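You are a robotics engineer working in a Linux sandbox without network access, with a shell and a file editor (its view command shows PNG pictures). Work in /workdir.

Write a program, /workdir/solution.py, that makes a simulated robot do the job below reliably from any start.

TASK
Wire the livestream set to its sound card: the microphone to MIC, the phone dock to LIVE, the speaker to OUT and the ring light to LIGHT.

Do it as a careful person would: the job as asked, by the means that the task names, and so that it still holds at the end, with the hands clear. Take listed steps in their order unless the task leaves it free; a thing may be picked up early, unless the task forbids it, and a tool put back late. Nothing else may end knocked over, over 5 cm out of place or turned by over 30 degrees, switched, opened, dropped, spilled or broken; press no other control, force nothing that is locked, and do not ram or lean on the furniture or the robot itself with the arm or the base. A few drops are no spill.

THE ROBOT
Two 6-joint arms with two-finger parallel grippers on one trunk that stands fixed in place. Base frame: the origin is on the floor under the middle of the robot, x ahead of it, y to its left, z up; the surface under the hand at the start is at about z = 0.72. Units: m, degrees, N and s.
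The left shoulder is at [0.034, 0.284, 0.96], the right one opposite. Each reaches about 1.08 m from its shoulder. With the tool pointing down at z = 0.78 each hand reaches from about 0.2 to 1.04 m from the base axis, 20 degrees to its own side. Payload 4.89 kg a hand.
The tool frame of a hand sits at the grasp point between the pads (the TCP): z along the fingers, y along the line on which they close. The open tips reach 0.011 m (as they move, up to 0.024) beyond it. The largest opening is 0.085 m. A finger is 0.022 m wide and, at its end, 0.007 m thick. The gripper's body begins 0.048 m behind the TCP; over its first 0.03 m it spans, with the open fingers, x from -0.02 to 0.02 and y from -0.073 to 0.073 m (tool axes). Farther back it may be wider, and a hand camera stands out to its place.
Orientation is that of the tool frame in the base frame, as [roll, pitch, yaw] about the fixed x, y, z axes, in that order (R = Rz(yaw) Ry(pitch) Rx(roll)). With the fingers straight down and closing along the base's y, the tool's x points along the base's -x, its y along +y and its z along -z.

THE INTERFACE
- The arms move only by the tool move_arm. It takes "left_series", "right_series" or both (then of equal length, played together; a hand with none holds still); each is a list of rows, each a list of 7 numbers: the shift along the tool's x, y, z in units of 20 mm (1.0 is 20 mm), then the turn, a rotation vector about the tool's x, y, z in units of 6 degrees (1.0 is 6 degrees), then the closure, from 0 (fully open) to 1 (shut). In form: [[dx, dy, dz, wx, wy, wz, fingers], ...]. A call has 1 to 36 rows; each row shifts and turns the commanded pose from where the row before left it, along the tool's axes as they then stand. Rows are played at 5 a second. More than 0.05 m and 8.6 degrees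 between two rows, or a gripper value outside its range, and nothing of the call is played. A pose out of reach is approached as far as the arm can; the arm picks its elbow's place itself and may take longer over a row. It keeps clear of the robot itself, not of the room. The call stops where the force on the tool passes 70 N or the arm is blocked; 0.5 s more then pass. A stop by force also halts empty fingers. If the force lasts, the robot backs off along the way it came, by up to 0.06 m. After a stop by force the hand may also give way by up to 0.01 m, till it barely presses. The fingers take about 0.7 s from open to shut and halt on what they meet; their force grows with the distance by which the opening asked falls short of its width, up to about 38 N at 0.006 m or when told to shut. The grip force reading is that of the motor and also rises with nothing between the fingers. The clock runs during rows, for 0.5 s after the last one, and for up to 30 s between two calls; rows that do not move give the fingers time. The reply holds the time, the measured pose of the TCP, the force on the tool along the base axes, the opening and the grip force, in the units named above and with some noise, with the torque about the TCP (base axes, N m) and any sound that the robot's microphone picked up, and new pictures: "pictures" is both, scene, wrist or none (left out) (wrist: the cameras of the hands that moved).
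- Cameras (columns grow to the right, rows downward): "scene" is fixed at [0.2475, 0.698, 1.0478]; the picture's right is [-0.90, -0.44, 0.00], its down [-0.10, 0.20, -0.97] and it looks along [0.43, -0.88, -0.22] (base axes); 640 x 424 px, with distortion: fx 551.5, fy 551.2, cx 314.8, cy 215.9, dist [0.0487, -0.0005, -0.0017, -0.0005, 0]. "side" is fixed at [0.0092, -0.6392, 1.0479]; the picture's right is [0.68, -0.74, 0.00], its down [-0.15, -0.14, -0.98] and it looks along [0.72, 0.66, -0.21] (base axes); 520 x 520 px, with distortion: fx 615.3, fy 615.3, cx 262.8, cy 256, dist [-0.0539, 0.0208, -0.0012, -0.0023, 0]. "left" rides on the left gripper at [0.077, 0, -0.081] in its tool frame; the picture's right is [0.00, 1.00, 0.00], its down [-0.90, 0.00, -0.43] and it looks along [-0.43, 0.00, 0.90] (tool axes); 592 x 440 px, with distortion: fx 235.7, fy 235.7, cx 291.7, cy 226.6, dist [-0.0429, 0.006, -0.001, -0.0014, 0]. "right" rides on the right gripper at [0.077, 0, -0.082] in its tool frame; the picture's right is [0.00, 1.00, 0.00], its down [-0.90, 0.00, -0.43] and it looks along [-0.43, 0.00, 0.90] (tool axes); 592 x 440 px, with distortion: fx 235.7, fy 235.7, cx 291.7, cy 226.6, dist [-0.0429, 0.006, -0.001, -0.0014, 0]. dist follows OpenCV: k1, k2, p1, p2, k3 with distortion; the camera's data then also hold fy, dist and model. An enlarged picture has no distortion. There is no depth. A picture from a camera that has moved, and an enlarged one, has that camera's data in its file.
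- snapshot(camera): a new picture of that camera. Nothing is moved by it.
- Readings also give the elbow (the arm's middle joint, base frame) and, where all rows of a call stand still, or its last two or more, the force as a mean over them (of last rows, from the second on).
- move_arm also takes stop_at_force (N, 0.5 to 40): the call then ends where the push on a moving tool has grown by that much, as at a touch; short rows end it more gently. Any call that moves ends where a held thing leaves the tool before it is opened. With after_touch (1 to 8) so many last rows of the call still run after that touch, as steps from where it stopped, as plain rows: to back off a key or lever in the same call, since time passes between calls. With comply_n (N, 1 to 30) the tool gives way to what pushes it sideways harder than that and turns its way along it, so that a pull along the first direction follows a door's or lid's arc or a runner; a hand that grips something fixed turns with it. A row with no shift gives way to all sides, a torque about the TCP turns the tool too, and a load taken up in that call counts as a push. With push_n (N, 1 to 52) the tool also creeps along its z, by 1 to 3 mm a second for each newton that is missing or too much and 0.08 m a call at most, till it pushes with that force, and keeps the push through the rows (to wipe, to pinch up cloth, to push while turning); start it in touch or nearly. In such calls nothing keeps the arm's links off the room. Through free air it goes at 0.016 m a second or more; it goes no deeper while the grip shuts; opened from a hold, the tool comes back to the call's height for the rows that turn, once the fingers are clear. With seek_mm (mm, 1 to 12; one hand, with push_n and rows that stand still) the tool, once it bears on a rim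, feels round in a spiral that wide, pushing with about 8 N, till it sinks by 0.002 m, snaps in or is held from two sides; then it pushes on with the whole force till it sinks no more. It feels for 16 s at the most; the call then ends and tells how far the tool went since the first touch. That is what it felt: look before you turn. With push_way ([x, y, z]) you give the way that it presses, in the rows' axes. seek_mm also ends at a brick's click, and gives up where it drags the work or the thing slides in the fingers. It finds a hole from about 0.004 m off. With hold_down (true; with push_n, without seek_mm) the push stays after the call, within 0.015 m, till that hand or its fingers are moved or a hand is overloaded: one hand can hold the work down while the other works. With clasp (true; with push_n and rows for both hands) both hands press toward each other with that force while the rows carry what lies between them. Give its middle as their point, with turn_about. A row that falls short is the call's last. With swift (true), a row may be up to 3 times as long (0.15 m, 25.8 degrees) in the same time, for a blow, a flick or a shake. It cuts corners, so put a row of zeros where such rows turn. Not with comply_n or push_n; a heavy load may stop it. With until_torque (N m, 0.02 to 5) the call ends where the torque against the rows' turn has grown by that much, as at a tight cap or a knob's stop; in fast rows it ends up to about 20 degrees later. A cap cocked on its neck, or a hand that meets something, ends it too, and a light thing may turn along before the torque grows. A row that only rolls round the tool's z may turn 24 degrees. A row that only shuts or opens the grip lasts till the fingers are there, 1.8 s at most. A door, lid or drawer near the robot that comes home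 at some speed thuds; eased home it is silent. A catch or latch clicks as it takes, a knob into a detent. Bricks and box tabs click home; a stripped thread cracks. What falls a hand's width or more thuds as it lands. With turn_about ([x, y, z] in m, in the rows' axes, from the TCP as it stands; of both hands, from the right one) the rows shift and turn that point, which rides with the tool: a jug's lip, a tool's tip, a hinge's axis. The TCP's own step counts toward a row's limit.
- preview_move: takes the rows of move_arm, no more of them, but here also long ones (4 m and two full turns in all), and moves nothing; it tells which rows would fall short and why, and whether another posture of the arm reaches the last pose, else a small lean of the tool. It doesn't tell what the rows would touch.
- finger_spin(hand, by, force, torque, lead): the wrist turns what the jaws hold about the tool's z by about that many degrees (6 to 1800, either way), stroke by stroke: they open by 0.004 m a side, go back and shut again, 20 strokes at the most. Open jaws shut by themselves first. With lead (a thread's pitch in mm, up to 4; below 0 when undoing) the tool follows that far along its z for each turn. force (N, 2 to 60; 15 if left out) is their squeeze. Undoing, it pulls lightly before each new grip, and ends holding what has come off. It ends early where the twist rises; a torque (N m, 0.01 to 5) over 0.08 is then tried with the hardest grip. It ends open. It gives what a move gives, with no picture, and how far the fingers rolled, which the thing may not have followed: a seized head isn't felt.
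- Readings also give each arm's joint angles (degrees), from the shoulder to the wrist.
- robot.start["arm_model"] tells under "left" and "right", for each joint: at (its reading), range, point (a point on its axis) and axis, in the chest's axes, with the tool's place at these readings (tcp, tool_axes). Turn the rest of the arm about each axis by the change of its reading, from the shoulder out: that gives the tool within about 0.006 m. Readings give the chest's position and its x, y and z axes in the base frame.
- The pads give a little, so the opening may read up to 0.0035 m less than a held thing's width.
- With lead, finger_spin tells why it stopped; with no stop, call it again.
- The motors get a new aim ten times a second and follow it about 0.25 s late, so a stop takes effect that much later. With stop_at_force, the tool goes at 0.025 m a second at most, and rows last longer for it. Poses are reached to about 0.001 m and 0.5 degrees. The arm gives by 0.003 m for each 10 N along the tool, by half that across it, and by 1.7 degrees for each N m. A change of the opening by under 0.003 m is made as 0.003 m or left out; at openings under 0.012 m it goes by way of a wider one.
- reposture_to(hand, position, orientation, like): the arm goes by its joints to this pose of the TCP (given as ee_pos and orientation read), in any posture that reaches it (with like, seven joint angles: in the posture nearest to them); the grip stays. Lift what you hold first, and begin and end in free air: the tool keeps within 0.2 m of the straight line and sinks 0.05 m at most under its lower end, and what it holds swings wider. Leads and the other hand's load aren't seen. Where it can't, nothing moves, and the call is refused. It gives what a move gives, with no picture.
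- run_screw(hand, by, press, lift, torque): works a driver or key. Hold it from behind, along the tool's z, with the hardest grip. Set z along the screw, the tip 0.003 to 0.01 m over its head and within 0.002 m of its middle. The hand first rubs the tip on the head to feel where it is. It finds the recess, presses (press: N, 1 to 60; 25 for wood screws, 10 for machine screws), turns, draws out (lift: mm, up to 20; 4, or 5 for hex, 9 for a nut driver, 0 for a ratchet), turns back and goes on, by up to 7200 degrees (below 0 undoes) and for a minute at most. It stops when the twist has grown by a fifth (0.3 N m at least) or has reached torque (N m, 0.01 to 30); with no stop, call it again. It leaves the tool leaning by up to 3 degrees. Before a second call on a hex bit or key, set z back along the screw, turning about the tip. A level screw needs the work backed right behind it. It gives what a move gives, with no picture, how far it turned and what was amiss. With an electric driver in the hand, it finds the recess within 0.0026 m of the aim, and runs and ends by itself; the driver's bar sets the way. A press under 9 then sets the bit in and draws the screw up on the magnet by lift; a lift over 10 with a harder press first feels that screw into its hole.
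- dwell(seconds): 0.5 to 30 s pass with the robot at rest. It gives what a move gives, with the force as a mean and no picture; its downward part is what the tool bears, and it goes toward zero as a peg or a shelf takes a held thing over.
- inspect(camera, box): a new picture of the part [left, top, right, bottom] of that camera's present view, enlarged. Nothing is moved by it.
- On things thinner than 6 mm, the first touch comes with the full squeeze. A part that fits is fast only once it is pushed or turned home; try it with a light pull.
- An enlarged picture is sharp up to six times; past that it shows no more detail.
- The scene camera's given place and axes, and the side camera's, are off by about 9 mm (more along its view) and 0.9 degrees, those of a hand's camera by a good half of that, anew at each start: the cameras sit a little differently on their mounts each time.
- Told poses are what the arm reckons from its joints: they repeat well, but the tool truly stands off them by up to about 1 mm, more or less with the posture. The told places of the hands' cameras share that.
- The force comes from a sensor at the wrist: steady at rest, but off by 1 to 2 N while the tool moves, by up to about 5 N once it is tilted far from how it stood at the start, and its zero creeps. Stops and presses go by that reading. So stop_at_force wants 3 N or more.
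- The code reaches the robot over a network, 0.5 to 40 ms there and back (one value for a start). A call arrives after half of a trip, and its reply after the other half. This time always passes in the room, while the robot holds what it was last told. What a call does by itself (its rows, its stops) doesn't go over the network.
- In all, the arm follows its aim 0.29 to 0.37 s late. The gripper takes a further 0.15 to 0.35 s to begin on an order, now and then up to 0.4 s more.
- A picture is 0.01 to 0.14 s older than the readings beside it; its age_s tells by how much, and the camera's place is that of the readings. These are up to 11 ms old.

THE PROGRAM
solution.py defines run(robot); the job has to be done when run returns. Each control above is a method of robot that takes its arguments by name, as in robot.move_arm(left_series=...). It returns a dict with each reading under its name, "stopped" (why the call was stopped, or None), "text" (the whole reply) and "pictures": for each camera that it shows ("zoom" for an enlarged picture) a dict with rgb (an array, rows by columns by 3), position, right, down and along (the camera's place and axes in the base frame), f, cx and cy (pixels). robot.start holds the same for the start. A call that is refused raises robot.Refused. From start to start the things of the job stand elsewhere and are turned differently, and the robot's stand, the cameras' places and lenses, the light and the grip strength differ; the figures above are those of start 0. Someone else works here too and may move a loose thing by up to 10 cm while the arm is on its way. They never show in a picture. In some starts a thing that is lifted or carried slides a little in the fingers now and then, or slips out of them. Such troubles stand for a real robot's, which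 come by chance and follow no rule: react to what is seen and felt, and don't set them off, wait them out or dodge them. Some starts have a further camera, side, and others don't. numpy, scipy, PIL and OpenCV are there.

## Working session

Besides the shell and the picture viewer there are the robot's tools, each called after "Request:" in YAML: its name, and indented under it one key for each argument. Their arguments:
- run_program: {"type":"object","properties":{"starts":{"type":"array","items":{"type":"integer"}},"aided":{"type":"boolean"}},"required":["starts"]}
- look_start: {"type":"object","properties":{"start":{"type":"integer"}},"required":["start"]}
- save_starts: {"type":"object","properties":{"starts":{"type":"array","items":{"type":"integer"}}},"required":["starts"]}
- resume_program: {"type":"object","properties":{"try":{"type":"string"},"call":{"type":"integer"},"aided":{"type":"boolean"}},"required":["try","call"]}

Start 0 reads:
t: 0.0
left_ee_pos: [0.5258, 0.1931, 1.085]
left_orientation: [-180.0, 0.0, 179.8]
left_force: [0.0, 0.0, 0.0]
left_wrist_torque: [0.0, 0.0, 0.0]
left_finger_gap: 0.0852
left_gripper_force: 0.0
left_joint angles: [11.0, 1.7, 0.0, 96.8, 98.5, 90.0, 10.8]
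left_elbow: [0.071, 0.4111, 1.3851]
right_ee_pos: [0.5393, -0.257, 1.0507]
right_orientation: [-180.0, 0.1, -180.0]
right_force: [0.0, 0.0, 0.0]
right_wrist_torque: [0.0, 0.0, 0.0]
right_finger_gap: 0.0852
right_gripper_force: 0.0
right_joint angles: [3.4, 0.9, 0.0, 102.7, 103.7, 90.0, 3.4]
right_elbow: [0.0661, -0.4129, 1.385]
chest position: [-0.0, -0.0002, 0.9601]
chest axes: [[1.0, 0.0, 0.0], [0.0, 1.0, 0.0], [0.0, 0.0, 1.0]]
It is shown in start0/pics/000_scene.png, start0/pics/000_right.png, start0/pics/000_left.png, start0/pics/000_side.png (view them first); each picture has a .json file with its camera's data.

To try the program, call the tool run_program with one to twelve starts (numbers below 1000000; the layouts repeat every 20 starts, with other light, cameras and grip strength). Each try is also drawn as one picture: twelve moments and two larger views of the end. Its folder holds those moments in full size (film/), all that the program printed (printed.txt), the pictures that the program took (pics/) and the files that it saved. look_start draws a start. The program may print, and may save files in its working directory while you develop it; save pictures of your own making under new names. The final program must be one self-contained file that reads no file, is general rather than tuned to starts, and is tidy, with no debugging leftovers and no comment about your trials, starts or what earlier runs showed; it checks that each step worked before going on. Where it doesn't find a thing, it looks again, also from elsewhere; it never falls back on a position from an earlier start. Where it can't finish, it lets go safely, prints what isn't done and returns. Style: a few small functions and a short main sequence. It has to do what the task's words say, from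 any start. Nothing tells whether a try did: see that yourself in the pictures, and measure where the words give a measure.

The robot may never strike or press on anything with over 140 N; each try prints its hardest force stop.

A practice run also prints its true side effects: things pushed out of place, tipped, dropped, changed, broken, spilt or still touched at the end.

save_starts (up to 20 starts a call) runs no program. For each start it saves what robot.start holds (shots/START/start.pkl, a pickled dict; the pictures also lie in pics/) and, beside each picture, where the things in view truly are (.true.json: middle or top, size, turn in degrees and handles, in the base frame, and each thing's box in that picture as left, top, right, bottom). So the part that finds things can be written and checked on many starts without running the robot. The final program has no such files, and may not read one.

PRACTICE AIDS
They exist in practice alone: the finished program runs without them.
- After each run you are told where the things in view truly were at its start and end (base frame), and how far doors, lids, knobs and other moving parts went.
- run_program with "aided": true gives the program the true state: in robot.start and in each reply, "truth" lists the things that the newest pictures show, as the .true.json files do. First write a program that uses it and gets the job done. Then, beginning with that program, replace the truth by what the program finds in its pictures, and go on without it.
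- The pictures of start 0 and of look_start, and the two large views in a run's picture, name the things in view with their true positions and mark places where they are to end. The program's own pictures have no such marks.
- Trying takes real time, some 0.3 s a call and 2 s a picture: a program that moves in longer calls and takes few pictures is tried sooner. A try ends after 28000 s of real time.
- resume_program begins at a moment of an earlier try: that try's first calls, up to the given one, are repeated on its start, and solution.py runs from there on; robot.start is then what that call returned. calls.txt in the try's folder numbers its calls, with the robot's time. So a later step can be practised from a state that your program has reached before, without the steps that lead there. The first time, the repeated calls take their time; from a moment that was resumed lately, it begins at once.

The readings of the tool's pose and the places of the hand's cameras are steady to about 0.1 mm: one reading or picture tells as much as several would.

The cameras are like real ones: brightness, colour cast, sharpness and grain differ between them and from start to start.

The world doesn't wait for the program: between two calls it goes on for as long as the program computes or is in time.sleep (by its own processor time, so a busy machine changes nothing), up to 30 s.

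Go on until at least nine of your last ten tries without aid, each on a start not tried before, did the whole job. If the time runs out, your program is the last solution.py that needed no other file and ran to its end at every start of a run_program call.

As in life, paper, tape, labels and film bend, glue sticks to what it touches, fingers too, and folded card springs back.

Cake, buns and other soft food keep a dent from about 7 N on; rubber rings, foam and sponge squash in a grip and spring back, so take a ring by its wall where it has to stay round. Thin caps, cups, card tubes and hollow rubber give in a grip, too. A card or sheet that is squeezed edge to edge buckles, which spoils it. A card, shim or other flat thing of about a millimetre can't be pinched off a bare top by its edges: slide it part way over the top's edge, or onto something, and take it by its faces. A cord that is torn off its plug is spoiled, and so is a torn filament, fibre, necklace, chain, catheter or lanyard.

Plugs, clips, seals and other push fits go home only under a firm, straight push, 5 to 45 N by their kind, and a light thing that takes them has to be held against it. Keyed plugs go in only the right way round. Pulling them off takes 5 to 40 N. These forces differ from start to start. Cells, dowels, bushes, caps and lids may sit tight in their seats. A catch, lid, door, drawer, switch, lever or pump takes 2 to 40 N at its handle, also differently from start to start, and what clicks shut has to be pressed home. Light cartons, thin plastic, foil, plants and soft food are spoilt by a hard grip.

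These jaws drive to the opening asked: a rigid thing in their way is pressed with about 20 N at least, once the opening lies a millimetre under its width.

```bash
cd /workdir; ls -laR . | head -50; for f in start0/pics/*.json; do echo $f; cat $f; echo; done; nproc; python3 -c "import numpy, scipy, cv2, PIL, sys; print(sys.version, numpy.__version__, scipy.__version__, cv2.__version__)"; pip list 2>/dev/null
```

```text
.:
total 16
drwxr-xr-x  4 agent agent 4096 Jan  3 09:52 .
drwxr-xr-x 22 root  root  4096 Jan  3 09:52 ..
drwxr-xr-x  2 agent agent 4096 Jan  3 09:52 pics
drwxr-xr-x  3 agent agent 4096 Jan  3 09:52 start0

./pics:
total 8
drwxr-xr-x 2 agent agent 4096 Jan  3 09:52 .
drwxr-xr-x 4 agent agent 4096 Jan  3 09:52 ..

./start0:
total 12
drwxr-xr-x 3 agent agent 4096 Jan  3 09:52 .
drwxr-xr-x 4 agent agent 4096 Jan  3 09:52 ..
drwxr-xr-x 2 agent agent 4096 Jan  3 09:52 pics

./start0/pics:
total 1624
drwxr-xr-x 2 agent agent   4096 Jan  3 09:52 .
drwxr-xr-x 3 agent agent   4096 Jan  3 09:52 ..
-rw-r--r-- 1 agent agent    275 Jan  1  1970 000_left.json
-rw-r--r-- 1 agent agent 387474 Jan  1  1970 000_left.png
-rw-r--r-- 1 agent agent    276 Jan  1  1970 000_right.json
-rw-r--r-- 1 agent agent 369787 Jan  1  1970 000_right.png
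-rw-r--r-- 1 agent agent    275 Jan  1  1970 000_scene.json
-rw-r--r-- 1 agent agent 415475 Jan  1  1970 000_scene.png
-rw-r--r-- 1 agent agent    279 Jan  1  1970 000_side.json
-rw-r--r-- 1 agent agent 457018 Jan  1  1970 000_side.png
start0/pics/000_left.json
{"position": [0.4487, 0.1925, 1.1665], "right": [0.0026, 1.0, -0.0025], "down": [0.9026, -0.0012, 0.4304], "along": [0.4304, -0.0034, -0.9026], "f": 235.7, "cx": 291.7, "cy": 226.6, "fy": 235.7, "dist": [-0.0429, 0.006, -0.001, -0.0014, 0], "model": "radial", "age_s": 0.032}
start0/pics/000_right.json
{"position": [0.4618, -0.2574, 1.1319], "right": [-0.0003, 1.0, -0.0009], "down": [0.9021, 0.0006, 0.4315], "along": [0.4315, -0.0007, -0.9021], "f": 235.7, "cx": 291.7, "cy": 226.6, "fy": 235.7, "dist": [-0.0429, 0.006, -0.001, -0.0014, 0], "model": "radial", "age_s": 0.045}
start0/pics/000_scene.json
{"position": [0.2475, 0.698, 1.0478], "right": [-0.8999, -0.436, 0.0], "down": [-0.0968, 0.1998, -0.975], "along": [0.4251, -0.8775, -0.222], "f": 551.5, "cx": 314.8, "cy": 215.9, "fy": 551.2, "dist": [0.0487, -0.0005, -0.0017, -0.0005, 0], "model": "radial", "age_s": 0.038}
start0/pics/000_side.json
{"position": [0.0092, -0.6392, 1.0479], "right": [0.6752, -0.7377, 0.0], "down": [-0.1547, -0.1416, -0.9778], "along": [0.7213, 0.6602, -0.2097], "f": 615.3, "cx": 262.8, "cy": 256.0, "fy": 615.3, "dist": [-0.0539, 0.0208, -0.0012, -0.0023, 0], "model": "radial", "age_s": 0.045}
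2
3.13.15 (main, Aug  5 2026, 12:25:43) [GCC 15.3.0] 2.3.5 1.16.1 4.12.0
```

View /workdir/start0/pics/000_scene.png

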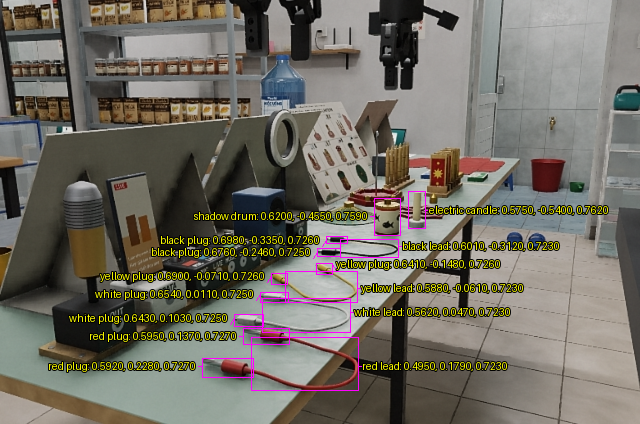

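View /workdir/start0/pics/000_right.png

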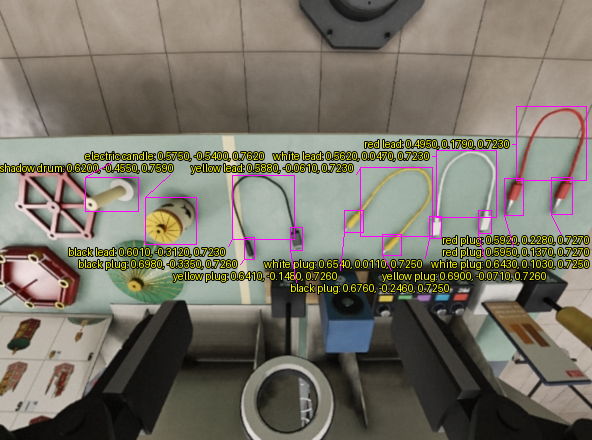

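View /workdir/start0/pics/000_left.png

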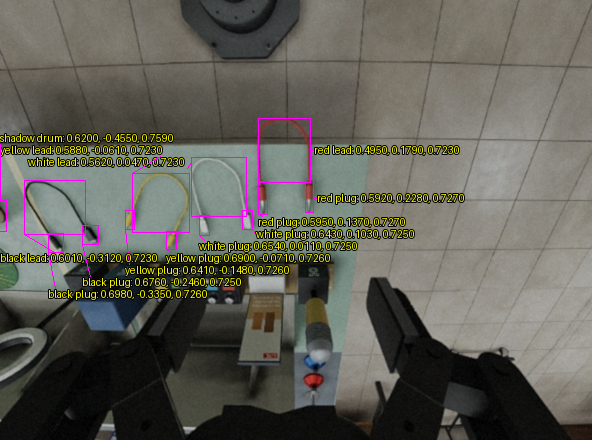

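View /workdir/start0/pics/000_side.png

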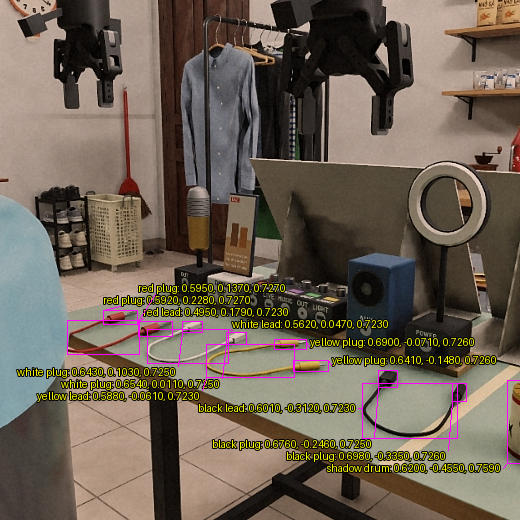

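Request:
save_starts:
  starts: [0,1,2,3,4,5,6,7,8,9]

```text
shots/0: start.pkl, pics/000_scene.true.json, pics/000_right.true.json, pics/000_left.true.json, pics/000_side.true.json
shots/1: start.pkl, pics/000_scene.true.json, pics/000_right.true.json, pics/000_left.true.json, pics/000_side.true.json
shots/2: start.pkl, pics/000_scene.true.json, pics/000_right.true.json, pics/000_left.true.json, pics/000_side.true.json
shots/3: start.pkl, pics/000_scene.true.json, pics/000_right.true.json, pics/000_left.true.json, pics/000_side.true.json
shots/4: start.pkl, pics/000_scene.true.json, pics/000_right.true.json, pics/000_left.true.json, pics/000_side.true.json
shots/5: start.pkl, pics/000_scene.true.json, pics/000_right.true.json, pics/000_left.true.json, pics/000_side.true.json
shots/6: start.pkl, pics/000_scene.true.json, pics/000_right.true.json, pics/000_left.true.json, pics/000_side.true.json
shots/7: start.pkl, pics/000_scene.true.json, pics/000_right.true.json, pics/000_left.true.json, pics/000_side.true.json
shots/8: start.pkl, pics/000_scene.true.json, pics/000_right.true.json, pics/000_left.true.json, pics/000_side.true.json
shots/9: start.pkl, pics/000_scene.true.json, pics/000_right.true.json, pics/000_left.true.json, pics/000_side.true.json
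```

```bash
cd /workdir; ls -R shots/0; cat shots/0/pics/000_right.true.json; echo; cat shots/0/pics/000_side.true.json; python3 -c "
import pickle
d=pickle.load(open('shots/0/start.pkl','rb'))
for k,v in d.items():
    if k=='pictures':
        for c,p in v.items(): print(c,{a:(b if a!='rgb' else b.shape) for a,b in p.items()})
    else: print(k,':',v)
"
```

```text
shots/0:
pics
start.pkl

shots/0/pics:
000_left.json
000_left.png
000_left.true.json
000_right.json
000_right.png
000_right.true.json
000_scene.json
000_scene.png
000_scene.true.json
000_side.json
000_side.png
000_side.true.json
{"time_s": 0.0, "things": [{"name": "red lead", "centre": [0.495, 0.179, 0.723], "corners": [[0.556, 0.227, 0.727], [0.459, 0.206, 0.721], [0.461, 0.144, 0.721], [0.559, 0.136, 0.727]], "top_z": 0.728, "box": [516, 106, 586, 180]}, {"name": "red plug", "centre": [0.592, 0.228, 0.727], "size": [0.015, 0.015, 0.058], "yaw": -88.0, "tilt": 90, "foot_top_z": [0.72, 0.735], "box": [551, 177, 572, 214]}, {"name": "red plug", "centre": [0.595, 0.137, 0.727], "size": [0.015, 0.015, 0.058], "yaw": -88.0, "tilt": 90, "foot_top_z": [0.72, 0.735], "box": [504, 178, 523, 215]}, {"name": "white lead", "centre": [0.562, 0.047, 0.723], "corners": [[0.619, 0.1, 0.725], [0.524, 0.068, 0.722], [0.53, 0.01, 0.722], [0.63, 0.009, 0.725]], "top_z": 0.725, "box": [436, 150, 496, 217]}, {"name": "white plug", "centre": [0.643, 0.103, 0.725], "size": [0.014, 0.01, 0.034], "yaw": -83.0, "tilt": 90, "foot_top_z": [0.72, 0.73], "box": [478, 210, 491, 233]}, {"name": "white plug", "centre": [0.654, 0.011, 0.725], "size": [0.014, 0.01, 0.034], "yaw": -83.0, "tilt": 90, "foot_top_z": [0.72, 0.73], "box": [429, 216, 441, 238]}, {"name": "yellow lead", "centre": [0.588, -0.061, 0.723], "corners": [[0.58, -0.015, 0.722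], [0.544, -0.069, 0.722], [0.617, -0.134, 0.726], [0.666, -0.056, 0.726]], "top_z": 0.726, "box": [360, 167, 432, 236]}, {"name": "yellow plug", "centre": [0.69, -0.071, 0.726], "size": [0.012, 0.012, 0.042], "yaw": -122.0, "tilt": 90, "foot_top_z": [0.72, 0.732], "box": [382, 234, 401, 255]}, {"name": "yellow plug", "centre": [0.641, -0.148, 0.726], "size": [0.012, 0.012, 0.042], "yaw": -122.0, "tilt": 90, "foot_top_z": [0.72, 0.732], "box": [344, 210, 363, 232]}, {"name": "black lead", "centre": [0.601, -0.312, 0.723], "corners": [[0.651, -0.252, 0.725], [0.563, -0.291, 0.722], [0.574, -0.352, 0.722], [0.673, -0.342, 0.726]], "top_z": 0.726, "box": [232, 175, 294, 239]}, {"name": "black plug", "centre": [0.676, -0.246, 0.725], "size": [0.017, 0.011, 0.037], "yaw": -76.0, "tilt": 90, "foot_top_z": [0.72, 0.731], "box": [290, 227, 302, 250]}, {"name": "black plug", "centre": [0.698, -0.335, 0.726], "size": [0.012, 0.012, 0.038], "yaw": -76.0, "tilt": 90, "foot_top_z": [0.72, 0.732], "box": [244, 237, 254, 259]}, {"name": "shadow drum", "centre": [0.62, -0.455, 0.759], "size": [0.054, 0.054, 0.079], "yaw": -90.0, "tilt": 0, "foot_top_z": [0.72, 0.799], "box": [145, 197, 196, 244]}, {"name": "electric candle", "centre": [0.575, -0.54, 0.762], "size": [0.038, 0.038, 0.084], "yaw": -90.0, "tilt": 0, "foot_top_z": [0.72, 0.804], "box": [85, 177, 138, 211]}]}
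{"time_s": 0.0, "things": [{"name": "red lead", "centre": [0.495, 0.179, 0.723], "corners": [[0.556, 0.227, 0.727], [0.459, 0.206, 0.721], [0.461, 0.144, 0.721], [0.559, 0.136, 0.727]], "top_z": 0.728, "box": [67, 320, 139, 354]}, {"name": "red plug", "centre": [0.592, 0.228, 0.727], "size": [0.015, 0.015, 0.058], "yaw": -88.0, "tilt": 90, "foot_top_z": [0.72, 0.735], "box": [103, 310, 137, 324]}, {"name": "red plug", "centre": [0.595, 0.137, 0.727], "size": [0.015, 0.015, 0.058], "yaw": -88.0, "tilt": 90, "foot_top_z": [0.72, 0.735], "box": [138, 321, 172, 336]}, {"name": "white lead", "centre": [0.562, 0.047, 0.723], "corners": [[0.619, 0.1, 0.725], [0.524, 0.068, 0.722], [0.53, 0.01, 0.722], [0.63, 0.009, 0.725]], "top_z": 0.725, "box": [147, 329, 228, 363]}, {"name": "white plug", "centre": [0.643, 0.103, 0.725], "size": [0.014, 0.01, 0.034], "yaw": -83.0, "tilt": 90, "foot_top_z": [0.72, 0.73], "box": [182, 321, 202, 332]}, {"name": "white plug", "centre": [0.654, 0.011, 0.725], "size": [0.014, 0.01, 0.034], "yaw": -83.0, "tilt": 90, "foot_top_z": [0.72, 0.73], "box": [226, 332, 246, 344]}, {"name": "yellow lead", "centre": [0.588, -0.061, 0.723], "corners": [[0.58, -0.015, 0.722], [0.544, -0.069, 0.722], [0.617, -0.134, 0.726], [0.666, -0.056, 0.726]], "top_z": 0.726, "box": [206, 344, 294, 377]}, {"name": "yellow plug", "centre": [0.69, -0.071, 0.726], "size": [0.012, 0.012, 0.042], "yaw": -122.0, "tilt": 90, "foot_top_z": [0.72, 0.732], "box": [274, 339, 306, 349]}, {"name": "yellow plug", "centre": [0.641, -0.148, 0.726], "size": [0.012, 0.012, 0.042], "yaw": -122.0, "tilt": 90, "foot_top_z": [0.72, 0.732], "box": [293, 360, 328, 371]}, {"name": "black lead", "centre": [0.601, -0.312, 0.723], "corners": [[0.651, -0.252, 0.725], [0.563, -0.291, 0.722], [0.574, -0.352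, 0.722], [0.673, -0.342, 0.726]], "top_z": 0.726, "box": [362, 383, 457, 438]}, {"name": "black plug", "centre": [0.676, -0.246, 0.725], "size": [0.017, 0.011, 0.037], "yaw": -76.0, "tilt": 90, "foot_top_z": [0.72, 0.731], "box": [378, 370, 397, 387]}, {"name": "black plug", "centre": [0.698, -0.335, 0.726], "size": [0.012, 0.012, 0.038], "yaw": -76.0, "tilt": 90, "foot_top_z": [0.72, 0.732], "box": [452, 383, 466, 401]}, {"name": "shadow drum", "centre": [0.62, -0.455, 0.759], "size": [0.054, 0.054, 0.079], "yaw": -90.0, "tilt": 0, "foot_top_z": [0.72, 0.799], "box": [507, 380, 530, 463]}, {"name": "electric candle", "centre": [0.575, -0.54, 0.762], "size": [0.038, 0.038, 0.084], "yaw": -90.0, "tilt": 0, "foot_top_z": [0.72, 0.804]}]}stopped : None
text : t: 0.0
left_ee_pos: [0.5258, 0.1931, 1.085]
left_orientation: [-180.0, 0.0, 179.8]
left_force: [0.0, 0.0, 0.0]
left_wrist_torque: [0.0, 0.0, 0.0]
left_finger_gap: 0.0852
left_gripper_force: 0.0
left_joint angles: [11.0, 1.7, 0.0, 96.8, 98.5, 90.0, 10.8]
left_elbow: [0.071, 0.4111, 1.3851]
right_ee_pos: [0.5393, -0.257, 1.0507]
right_orientation: [-180.0, 0.1, -180.0]
right_force: [0.0, 0.0, 0.0]
right_wrist_torque: [0.0, 0.0, 0.0]
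right_finger_gap: 0.0852
right_gripper_force: 0.0
right_joint angles: [3.4, 0.9, 0.0, 102.7, 103.7, 90.0, 3.4]
right_elbow: [0.0661, -0.4129, 1.385]
chest position: [-0.0, -0.0002, 0.9601]
chest axes: [[1.0, 0.0, 0.0], [0.0, 1.0, 0.0], [0.0, 0.0, 1.0]]
t : 0.0
left_ee_pos : [0.5258, 0.1931, 1.085]
left_orientation : [-180.0, 0.0, 179.8]
left_force : [0.0, 0.0, 0.0]
left_wrist_torque : [0.0, 0.0, 0.0]
left_finger_gap : 0.0852
left_gripper_force : 0.0
left_joint angles : [11.0, 1.7, 0.0, 96.8, 98.5, 90.0, 10.8]
left_elbow : [0.071, 0.4111, 1.3851]
right_ee_pos : [0.5393, -0.257, 1.0507]
right_orientation : [-180.0, 0.1, -180.0]
right_force : [0.0, 0.0, 0.0]
right_wrist_torque : [0.0, 0.0, 0.0]
right_finger_gap : 0.0852
right_gripper_force : 0.0
right_joint angles : [3.4, 0.9, 0.0, 102.7, 103.7, 90.0, 3.4]
right_elbow : [0.0661, -0.4129, 1.385]
chest position : [-0.0, -0.0002, 0.9601]
chest axes : [[1.0, 0.0, 0.0], [0.0, 1.0, 0.0], [0.0, 0.0, 1.0]]
scene {'position': array([0.2475, 0.698 , 1.0478]), 'right': array([-0.8999, -0.436 ,  0.    ]), 'down': array([-0.0968,  0.1998, -0.975 ]), 'along': array([ 0.4251, -0.8775, -0.222 ]), 'f': 551.5, 'cx': 314.8, 'cy': 215.9, 'fy': 551.2, 'dist': array([ 0.0487, -0.0005, -0.0017, -0.0005,  0.    ]), 'model': 'radial', 'age_s': 0.038, 'rgb': (424, 640, 3)}
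right {'position': array([ 0.4618, -0.2574,  1.1319]), 'right': array([-3.e-04,  1.e+00, -9.e-04]), 'down': array([9.021e-01, 6.000e-04, 4.315e-01]), 'along': array([ 4.315e-01, -7.000e-04, -9.021e-01]), 'f': 235.7, 'cx': 291.7, 'cy': 226.6, 'fy': 235.7, 'dist': array([-0.0429,  0.006 , -0.001 , -0.0014,  0.    ]), 'model': 'radial', 'age_s': 0.045, 'rgb': (440, 592, 3)}
left {'position': array([0.4487, 0.1925, 1.1665]), 'right': array([ 0.0026,  1.    , -0.0025]), 'down': array([ 0.9026, -0.0012,  0.4304]), 'along': array([ 0.4304, -0.0034, -0.9026]), 'f': 235.7, 'cx': 291.7, 'cy': 226.6, 'fy': 235.7, 'dist': array([-0.0429,  0.006 , -0.001 , -0.0014,  0.    ]), 'model': 'radial', 'age_s': 0.032, 'rgb': (440, 592, 3)}
side {'position': array([ 0.0092, -0.6392,  1.0479]), 'right': array([ 0.6752, -0.7377,  0.    ]), 'down': array([-0.1547, -0.1416, -0.9778]), 'along': array([ 0.7213,  0.6602, -0.2097]), 'f': 615.3, 'cx': 262.8, 'cy': 256.0, 'fy': 615.3, 'dist': array([-0.0539,  0.0208, -0.0012, -0.0023,  0.    ]), 'model': 'radial', 'age_s': 0.045, 'rgb': (520, 520, 3)}
arm_model : {'left': {'at': [10.97, 1.73, 0.0, 96.77, 98.51, 89.96, 10.81], 'range': [[-170.0, 170.0], [-95.0, 112.0], [0.0, 0.0], [2.0, 164.0], [-66.0, 273.0], [-170.0, 170.0], [-175.0, 175.0]], 'point': [[0.06, 0.42, 0.0], [0.0337, 0.2845, 0.0], [0.0337, 0.2845, 0.0], [0.0712, 0.4107, 0.4248], [0.4519, 0.3369, 0.3669], [0.4277, 0.2122, 0.3669], [0.5259, 0.1931, 0.2669]], 'axis': [[0.0, 0.0, -1.0], [0.1903, 0.9817, 0.0], [0.0, 0.0, 0.0], [0.1903, 0.9817, 0.0], [-0.1903, -0.9817, 0.0], [0.9817, -0.1903, 0.0001], [0.0, 0.0006, 1.0]], 'slides': [False, False, False, False, False, False, False], 'tcp': [0.5259, 0.193, 0.1248], 'tool_axes': [[-1.0, 0.0028, 0.0], [0.0028, 1.0, -0.0006], [0.0, -0.0006, -1.0]]},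 'right': {'at': [3.42, 0.92, 0.0, 102.72, 103.7, 89.96, 3.42], 'range': [[-170.0, 170.0], [-95.0, 112.0], [0.0, 0.0], [2.0, 164.0], [-66.0, 273.0], [-170.0, 170.0], [-175.0, 175.0]], 'point': [[0.06, -0.42, 0.0], [0.0518, -0.2822, 0.0], [0.0518, -0.2822, 0.0], [0.0664, -0.4126, 0.4249], [0.4467, -0.3899, 0.3325], [0.4391, -0.2631, 0.3325], [0.539, -0.2571, 0.2326]], 'axis': [[0.0, 0.0, 1.0], [-0.0596, 0.9982, 0.0], [0.0, 0.0, 0.0], [-0.0596, 0.9982, 0.0], [0.0596, -0.9982, 0.0], [-0.9982, -0.0596, -0.001], [0.0009, 0.0007, -1.0]], 'slides': [False, False, False, False, False, False, False], 'tcp': [0.5392, -0.257, 0.0905], 'tool_axes': [[-1.0, 0.0, -0.0009], [0.0, 1.0, 0.0007], [0.0009, 0.0007, -1.0]]}}
```

Request:
save_starts:
  starts: [10,11,12,13,14,15,16,17,18,19]

```text
shots/10: start.pkl, pics/000_scene.true.json, pics/000_right.true.json, pics/000_left.true.json, pics/000_side.true.json
shots/11: start.pkl, pics/000_scene.true.json, pics/000_right.true.json, pics/000_left.true.json, pics/000_side.true.json
shots/12: start.pkl, pics/000_scene.true.json, pics/000_right.true.json, pics/000_left.true.json, pics/000_side.true.json
shots/13: start.pkl, pics/000_scene.true.json, pics/000_right.true.json, pics/000_left.true.json, pics/000_side.true.json
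shots/14: start.pkl, pics/000_scene.true.json, pics/000_right.true.json, pics/000_left.true.json, pics/000_side.true.json
shots/15: start.pkl, pics/000_scene.true.json, pics/000_right.true.json, pics/000_left.true.json, pics/000_side.true.json
shots/16: start.pkl, pics/000_scene.true.json, pics/000_right.true.json, pics/000_left.true.json, pics/000_side.true.json
shots/17: start.pkl, pics/000_scene.true.json, pics/000_right.true.json, pics/000_left.true.json, pics/000_side.true.json
shots/18: start.pkl, pics/000_scene.true.json, pics/000_right.true.json, pics/000_left.true.json, pics/000_side.true.json
shots/19: start.pkl, pics/000_scene.true.json, pics/000_right.true.json, pics/000_left.true.json, pics/000_side.true.json
```

```bash
cd /workdir; mkdir -p v; cat > mont.py <<'EOF'
import sys, cv2, numpy as np
def montage(ims, cols, w=None):
    h=max(i.shape[0] for i in ims); w=max(i.shape[1] for i in ims)
    rows=(len(ims)+cols-1)//cols
    M=np.zeros((rows*h,cols*w,3),np.uint8)
    for k,i in enumerate(ims):
        M[(k//cols)*h:(k//cols)*h+i.shape[0],(k%cols)*w:(k%cols)*w+i.shape[1]]=i
    return M
if __name__=='__main__':
    out=sys.argv[1]; cols=int(sys.argv[2]); sc=float(sys.argv[3])
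    ims=[]
    for f in sys.argv[4:]:
        i=cv2.imread(f)
        if i is None: continue
        i=cv2.resize(i,None,fx=sc,fy=sc,interpolation=cv2.INTER_AREA if sc<1 else cv2.INTER_CUBIC)
        cv2.putText(i,f[-34:],(3,12),0,0.4,(0,255,255),1)
        ims.append(i)
    cv2.imwrite(out,montage(ims,cols))
EOF
python3 mont.py v/a.png 3 1 shots/{0,1,2,3,4,5}/pics/000_right.png; python3 mont.py v/b.png 3 1 shots/{0,1,2,3,4,5}/pics/000_side.png; ls shots/*/pics/000_side.png
```

```text
shots/0/pics/000_side.png
shots/1/pics/000_side.png
shots/10/pics/000_side.png
shots/11/pics/000_side.png
shots/12/pics/000_side.png
shots/13/pics/000_side.png
shots/14/pics/000_side.png
shots/15/pics/000_side.png
shots/16/pics/000_side.png
shots/17/pics/000_side.png
shots/18/pics/000_side.png
shots/19/pics/000_side.png
shots/2/pics/000_side.png
shots/3/pics/000_side.png
shots/4/pics/000_side.png
shots/5/pics/000_side.png
shots/6/pics/000_side.png
shots/7/pics/000_side.png
shots/8/pics/000_side.png
shots/9/pics/000_side.png
```

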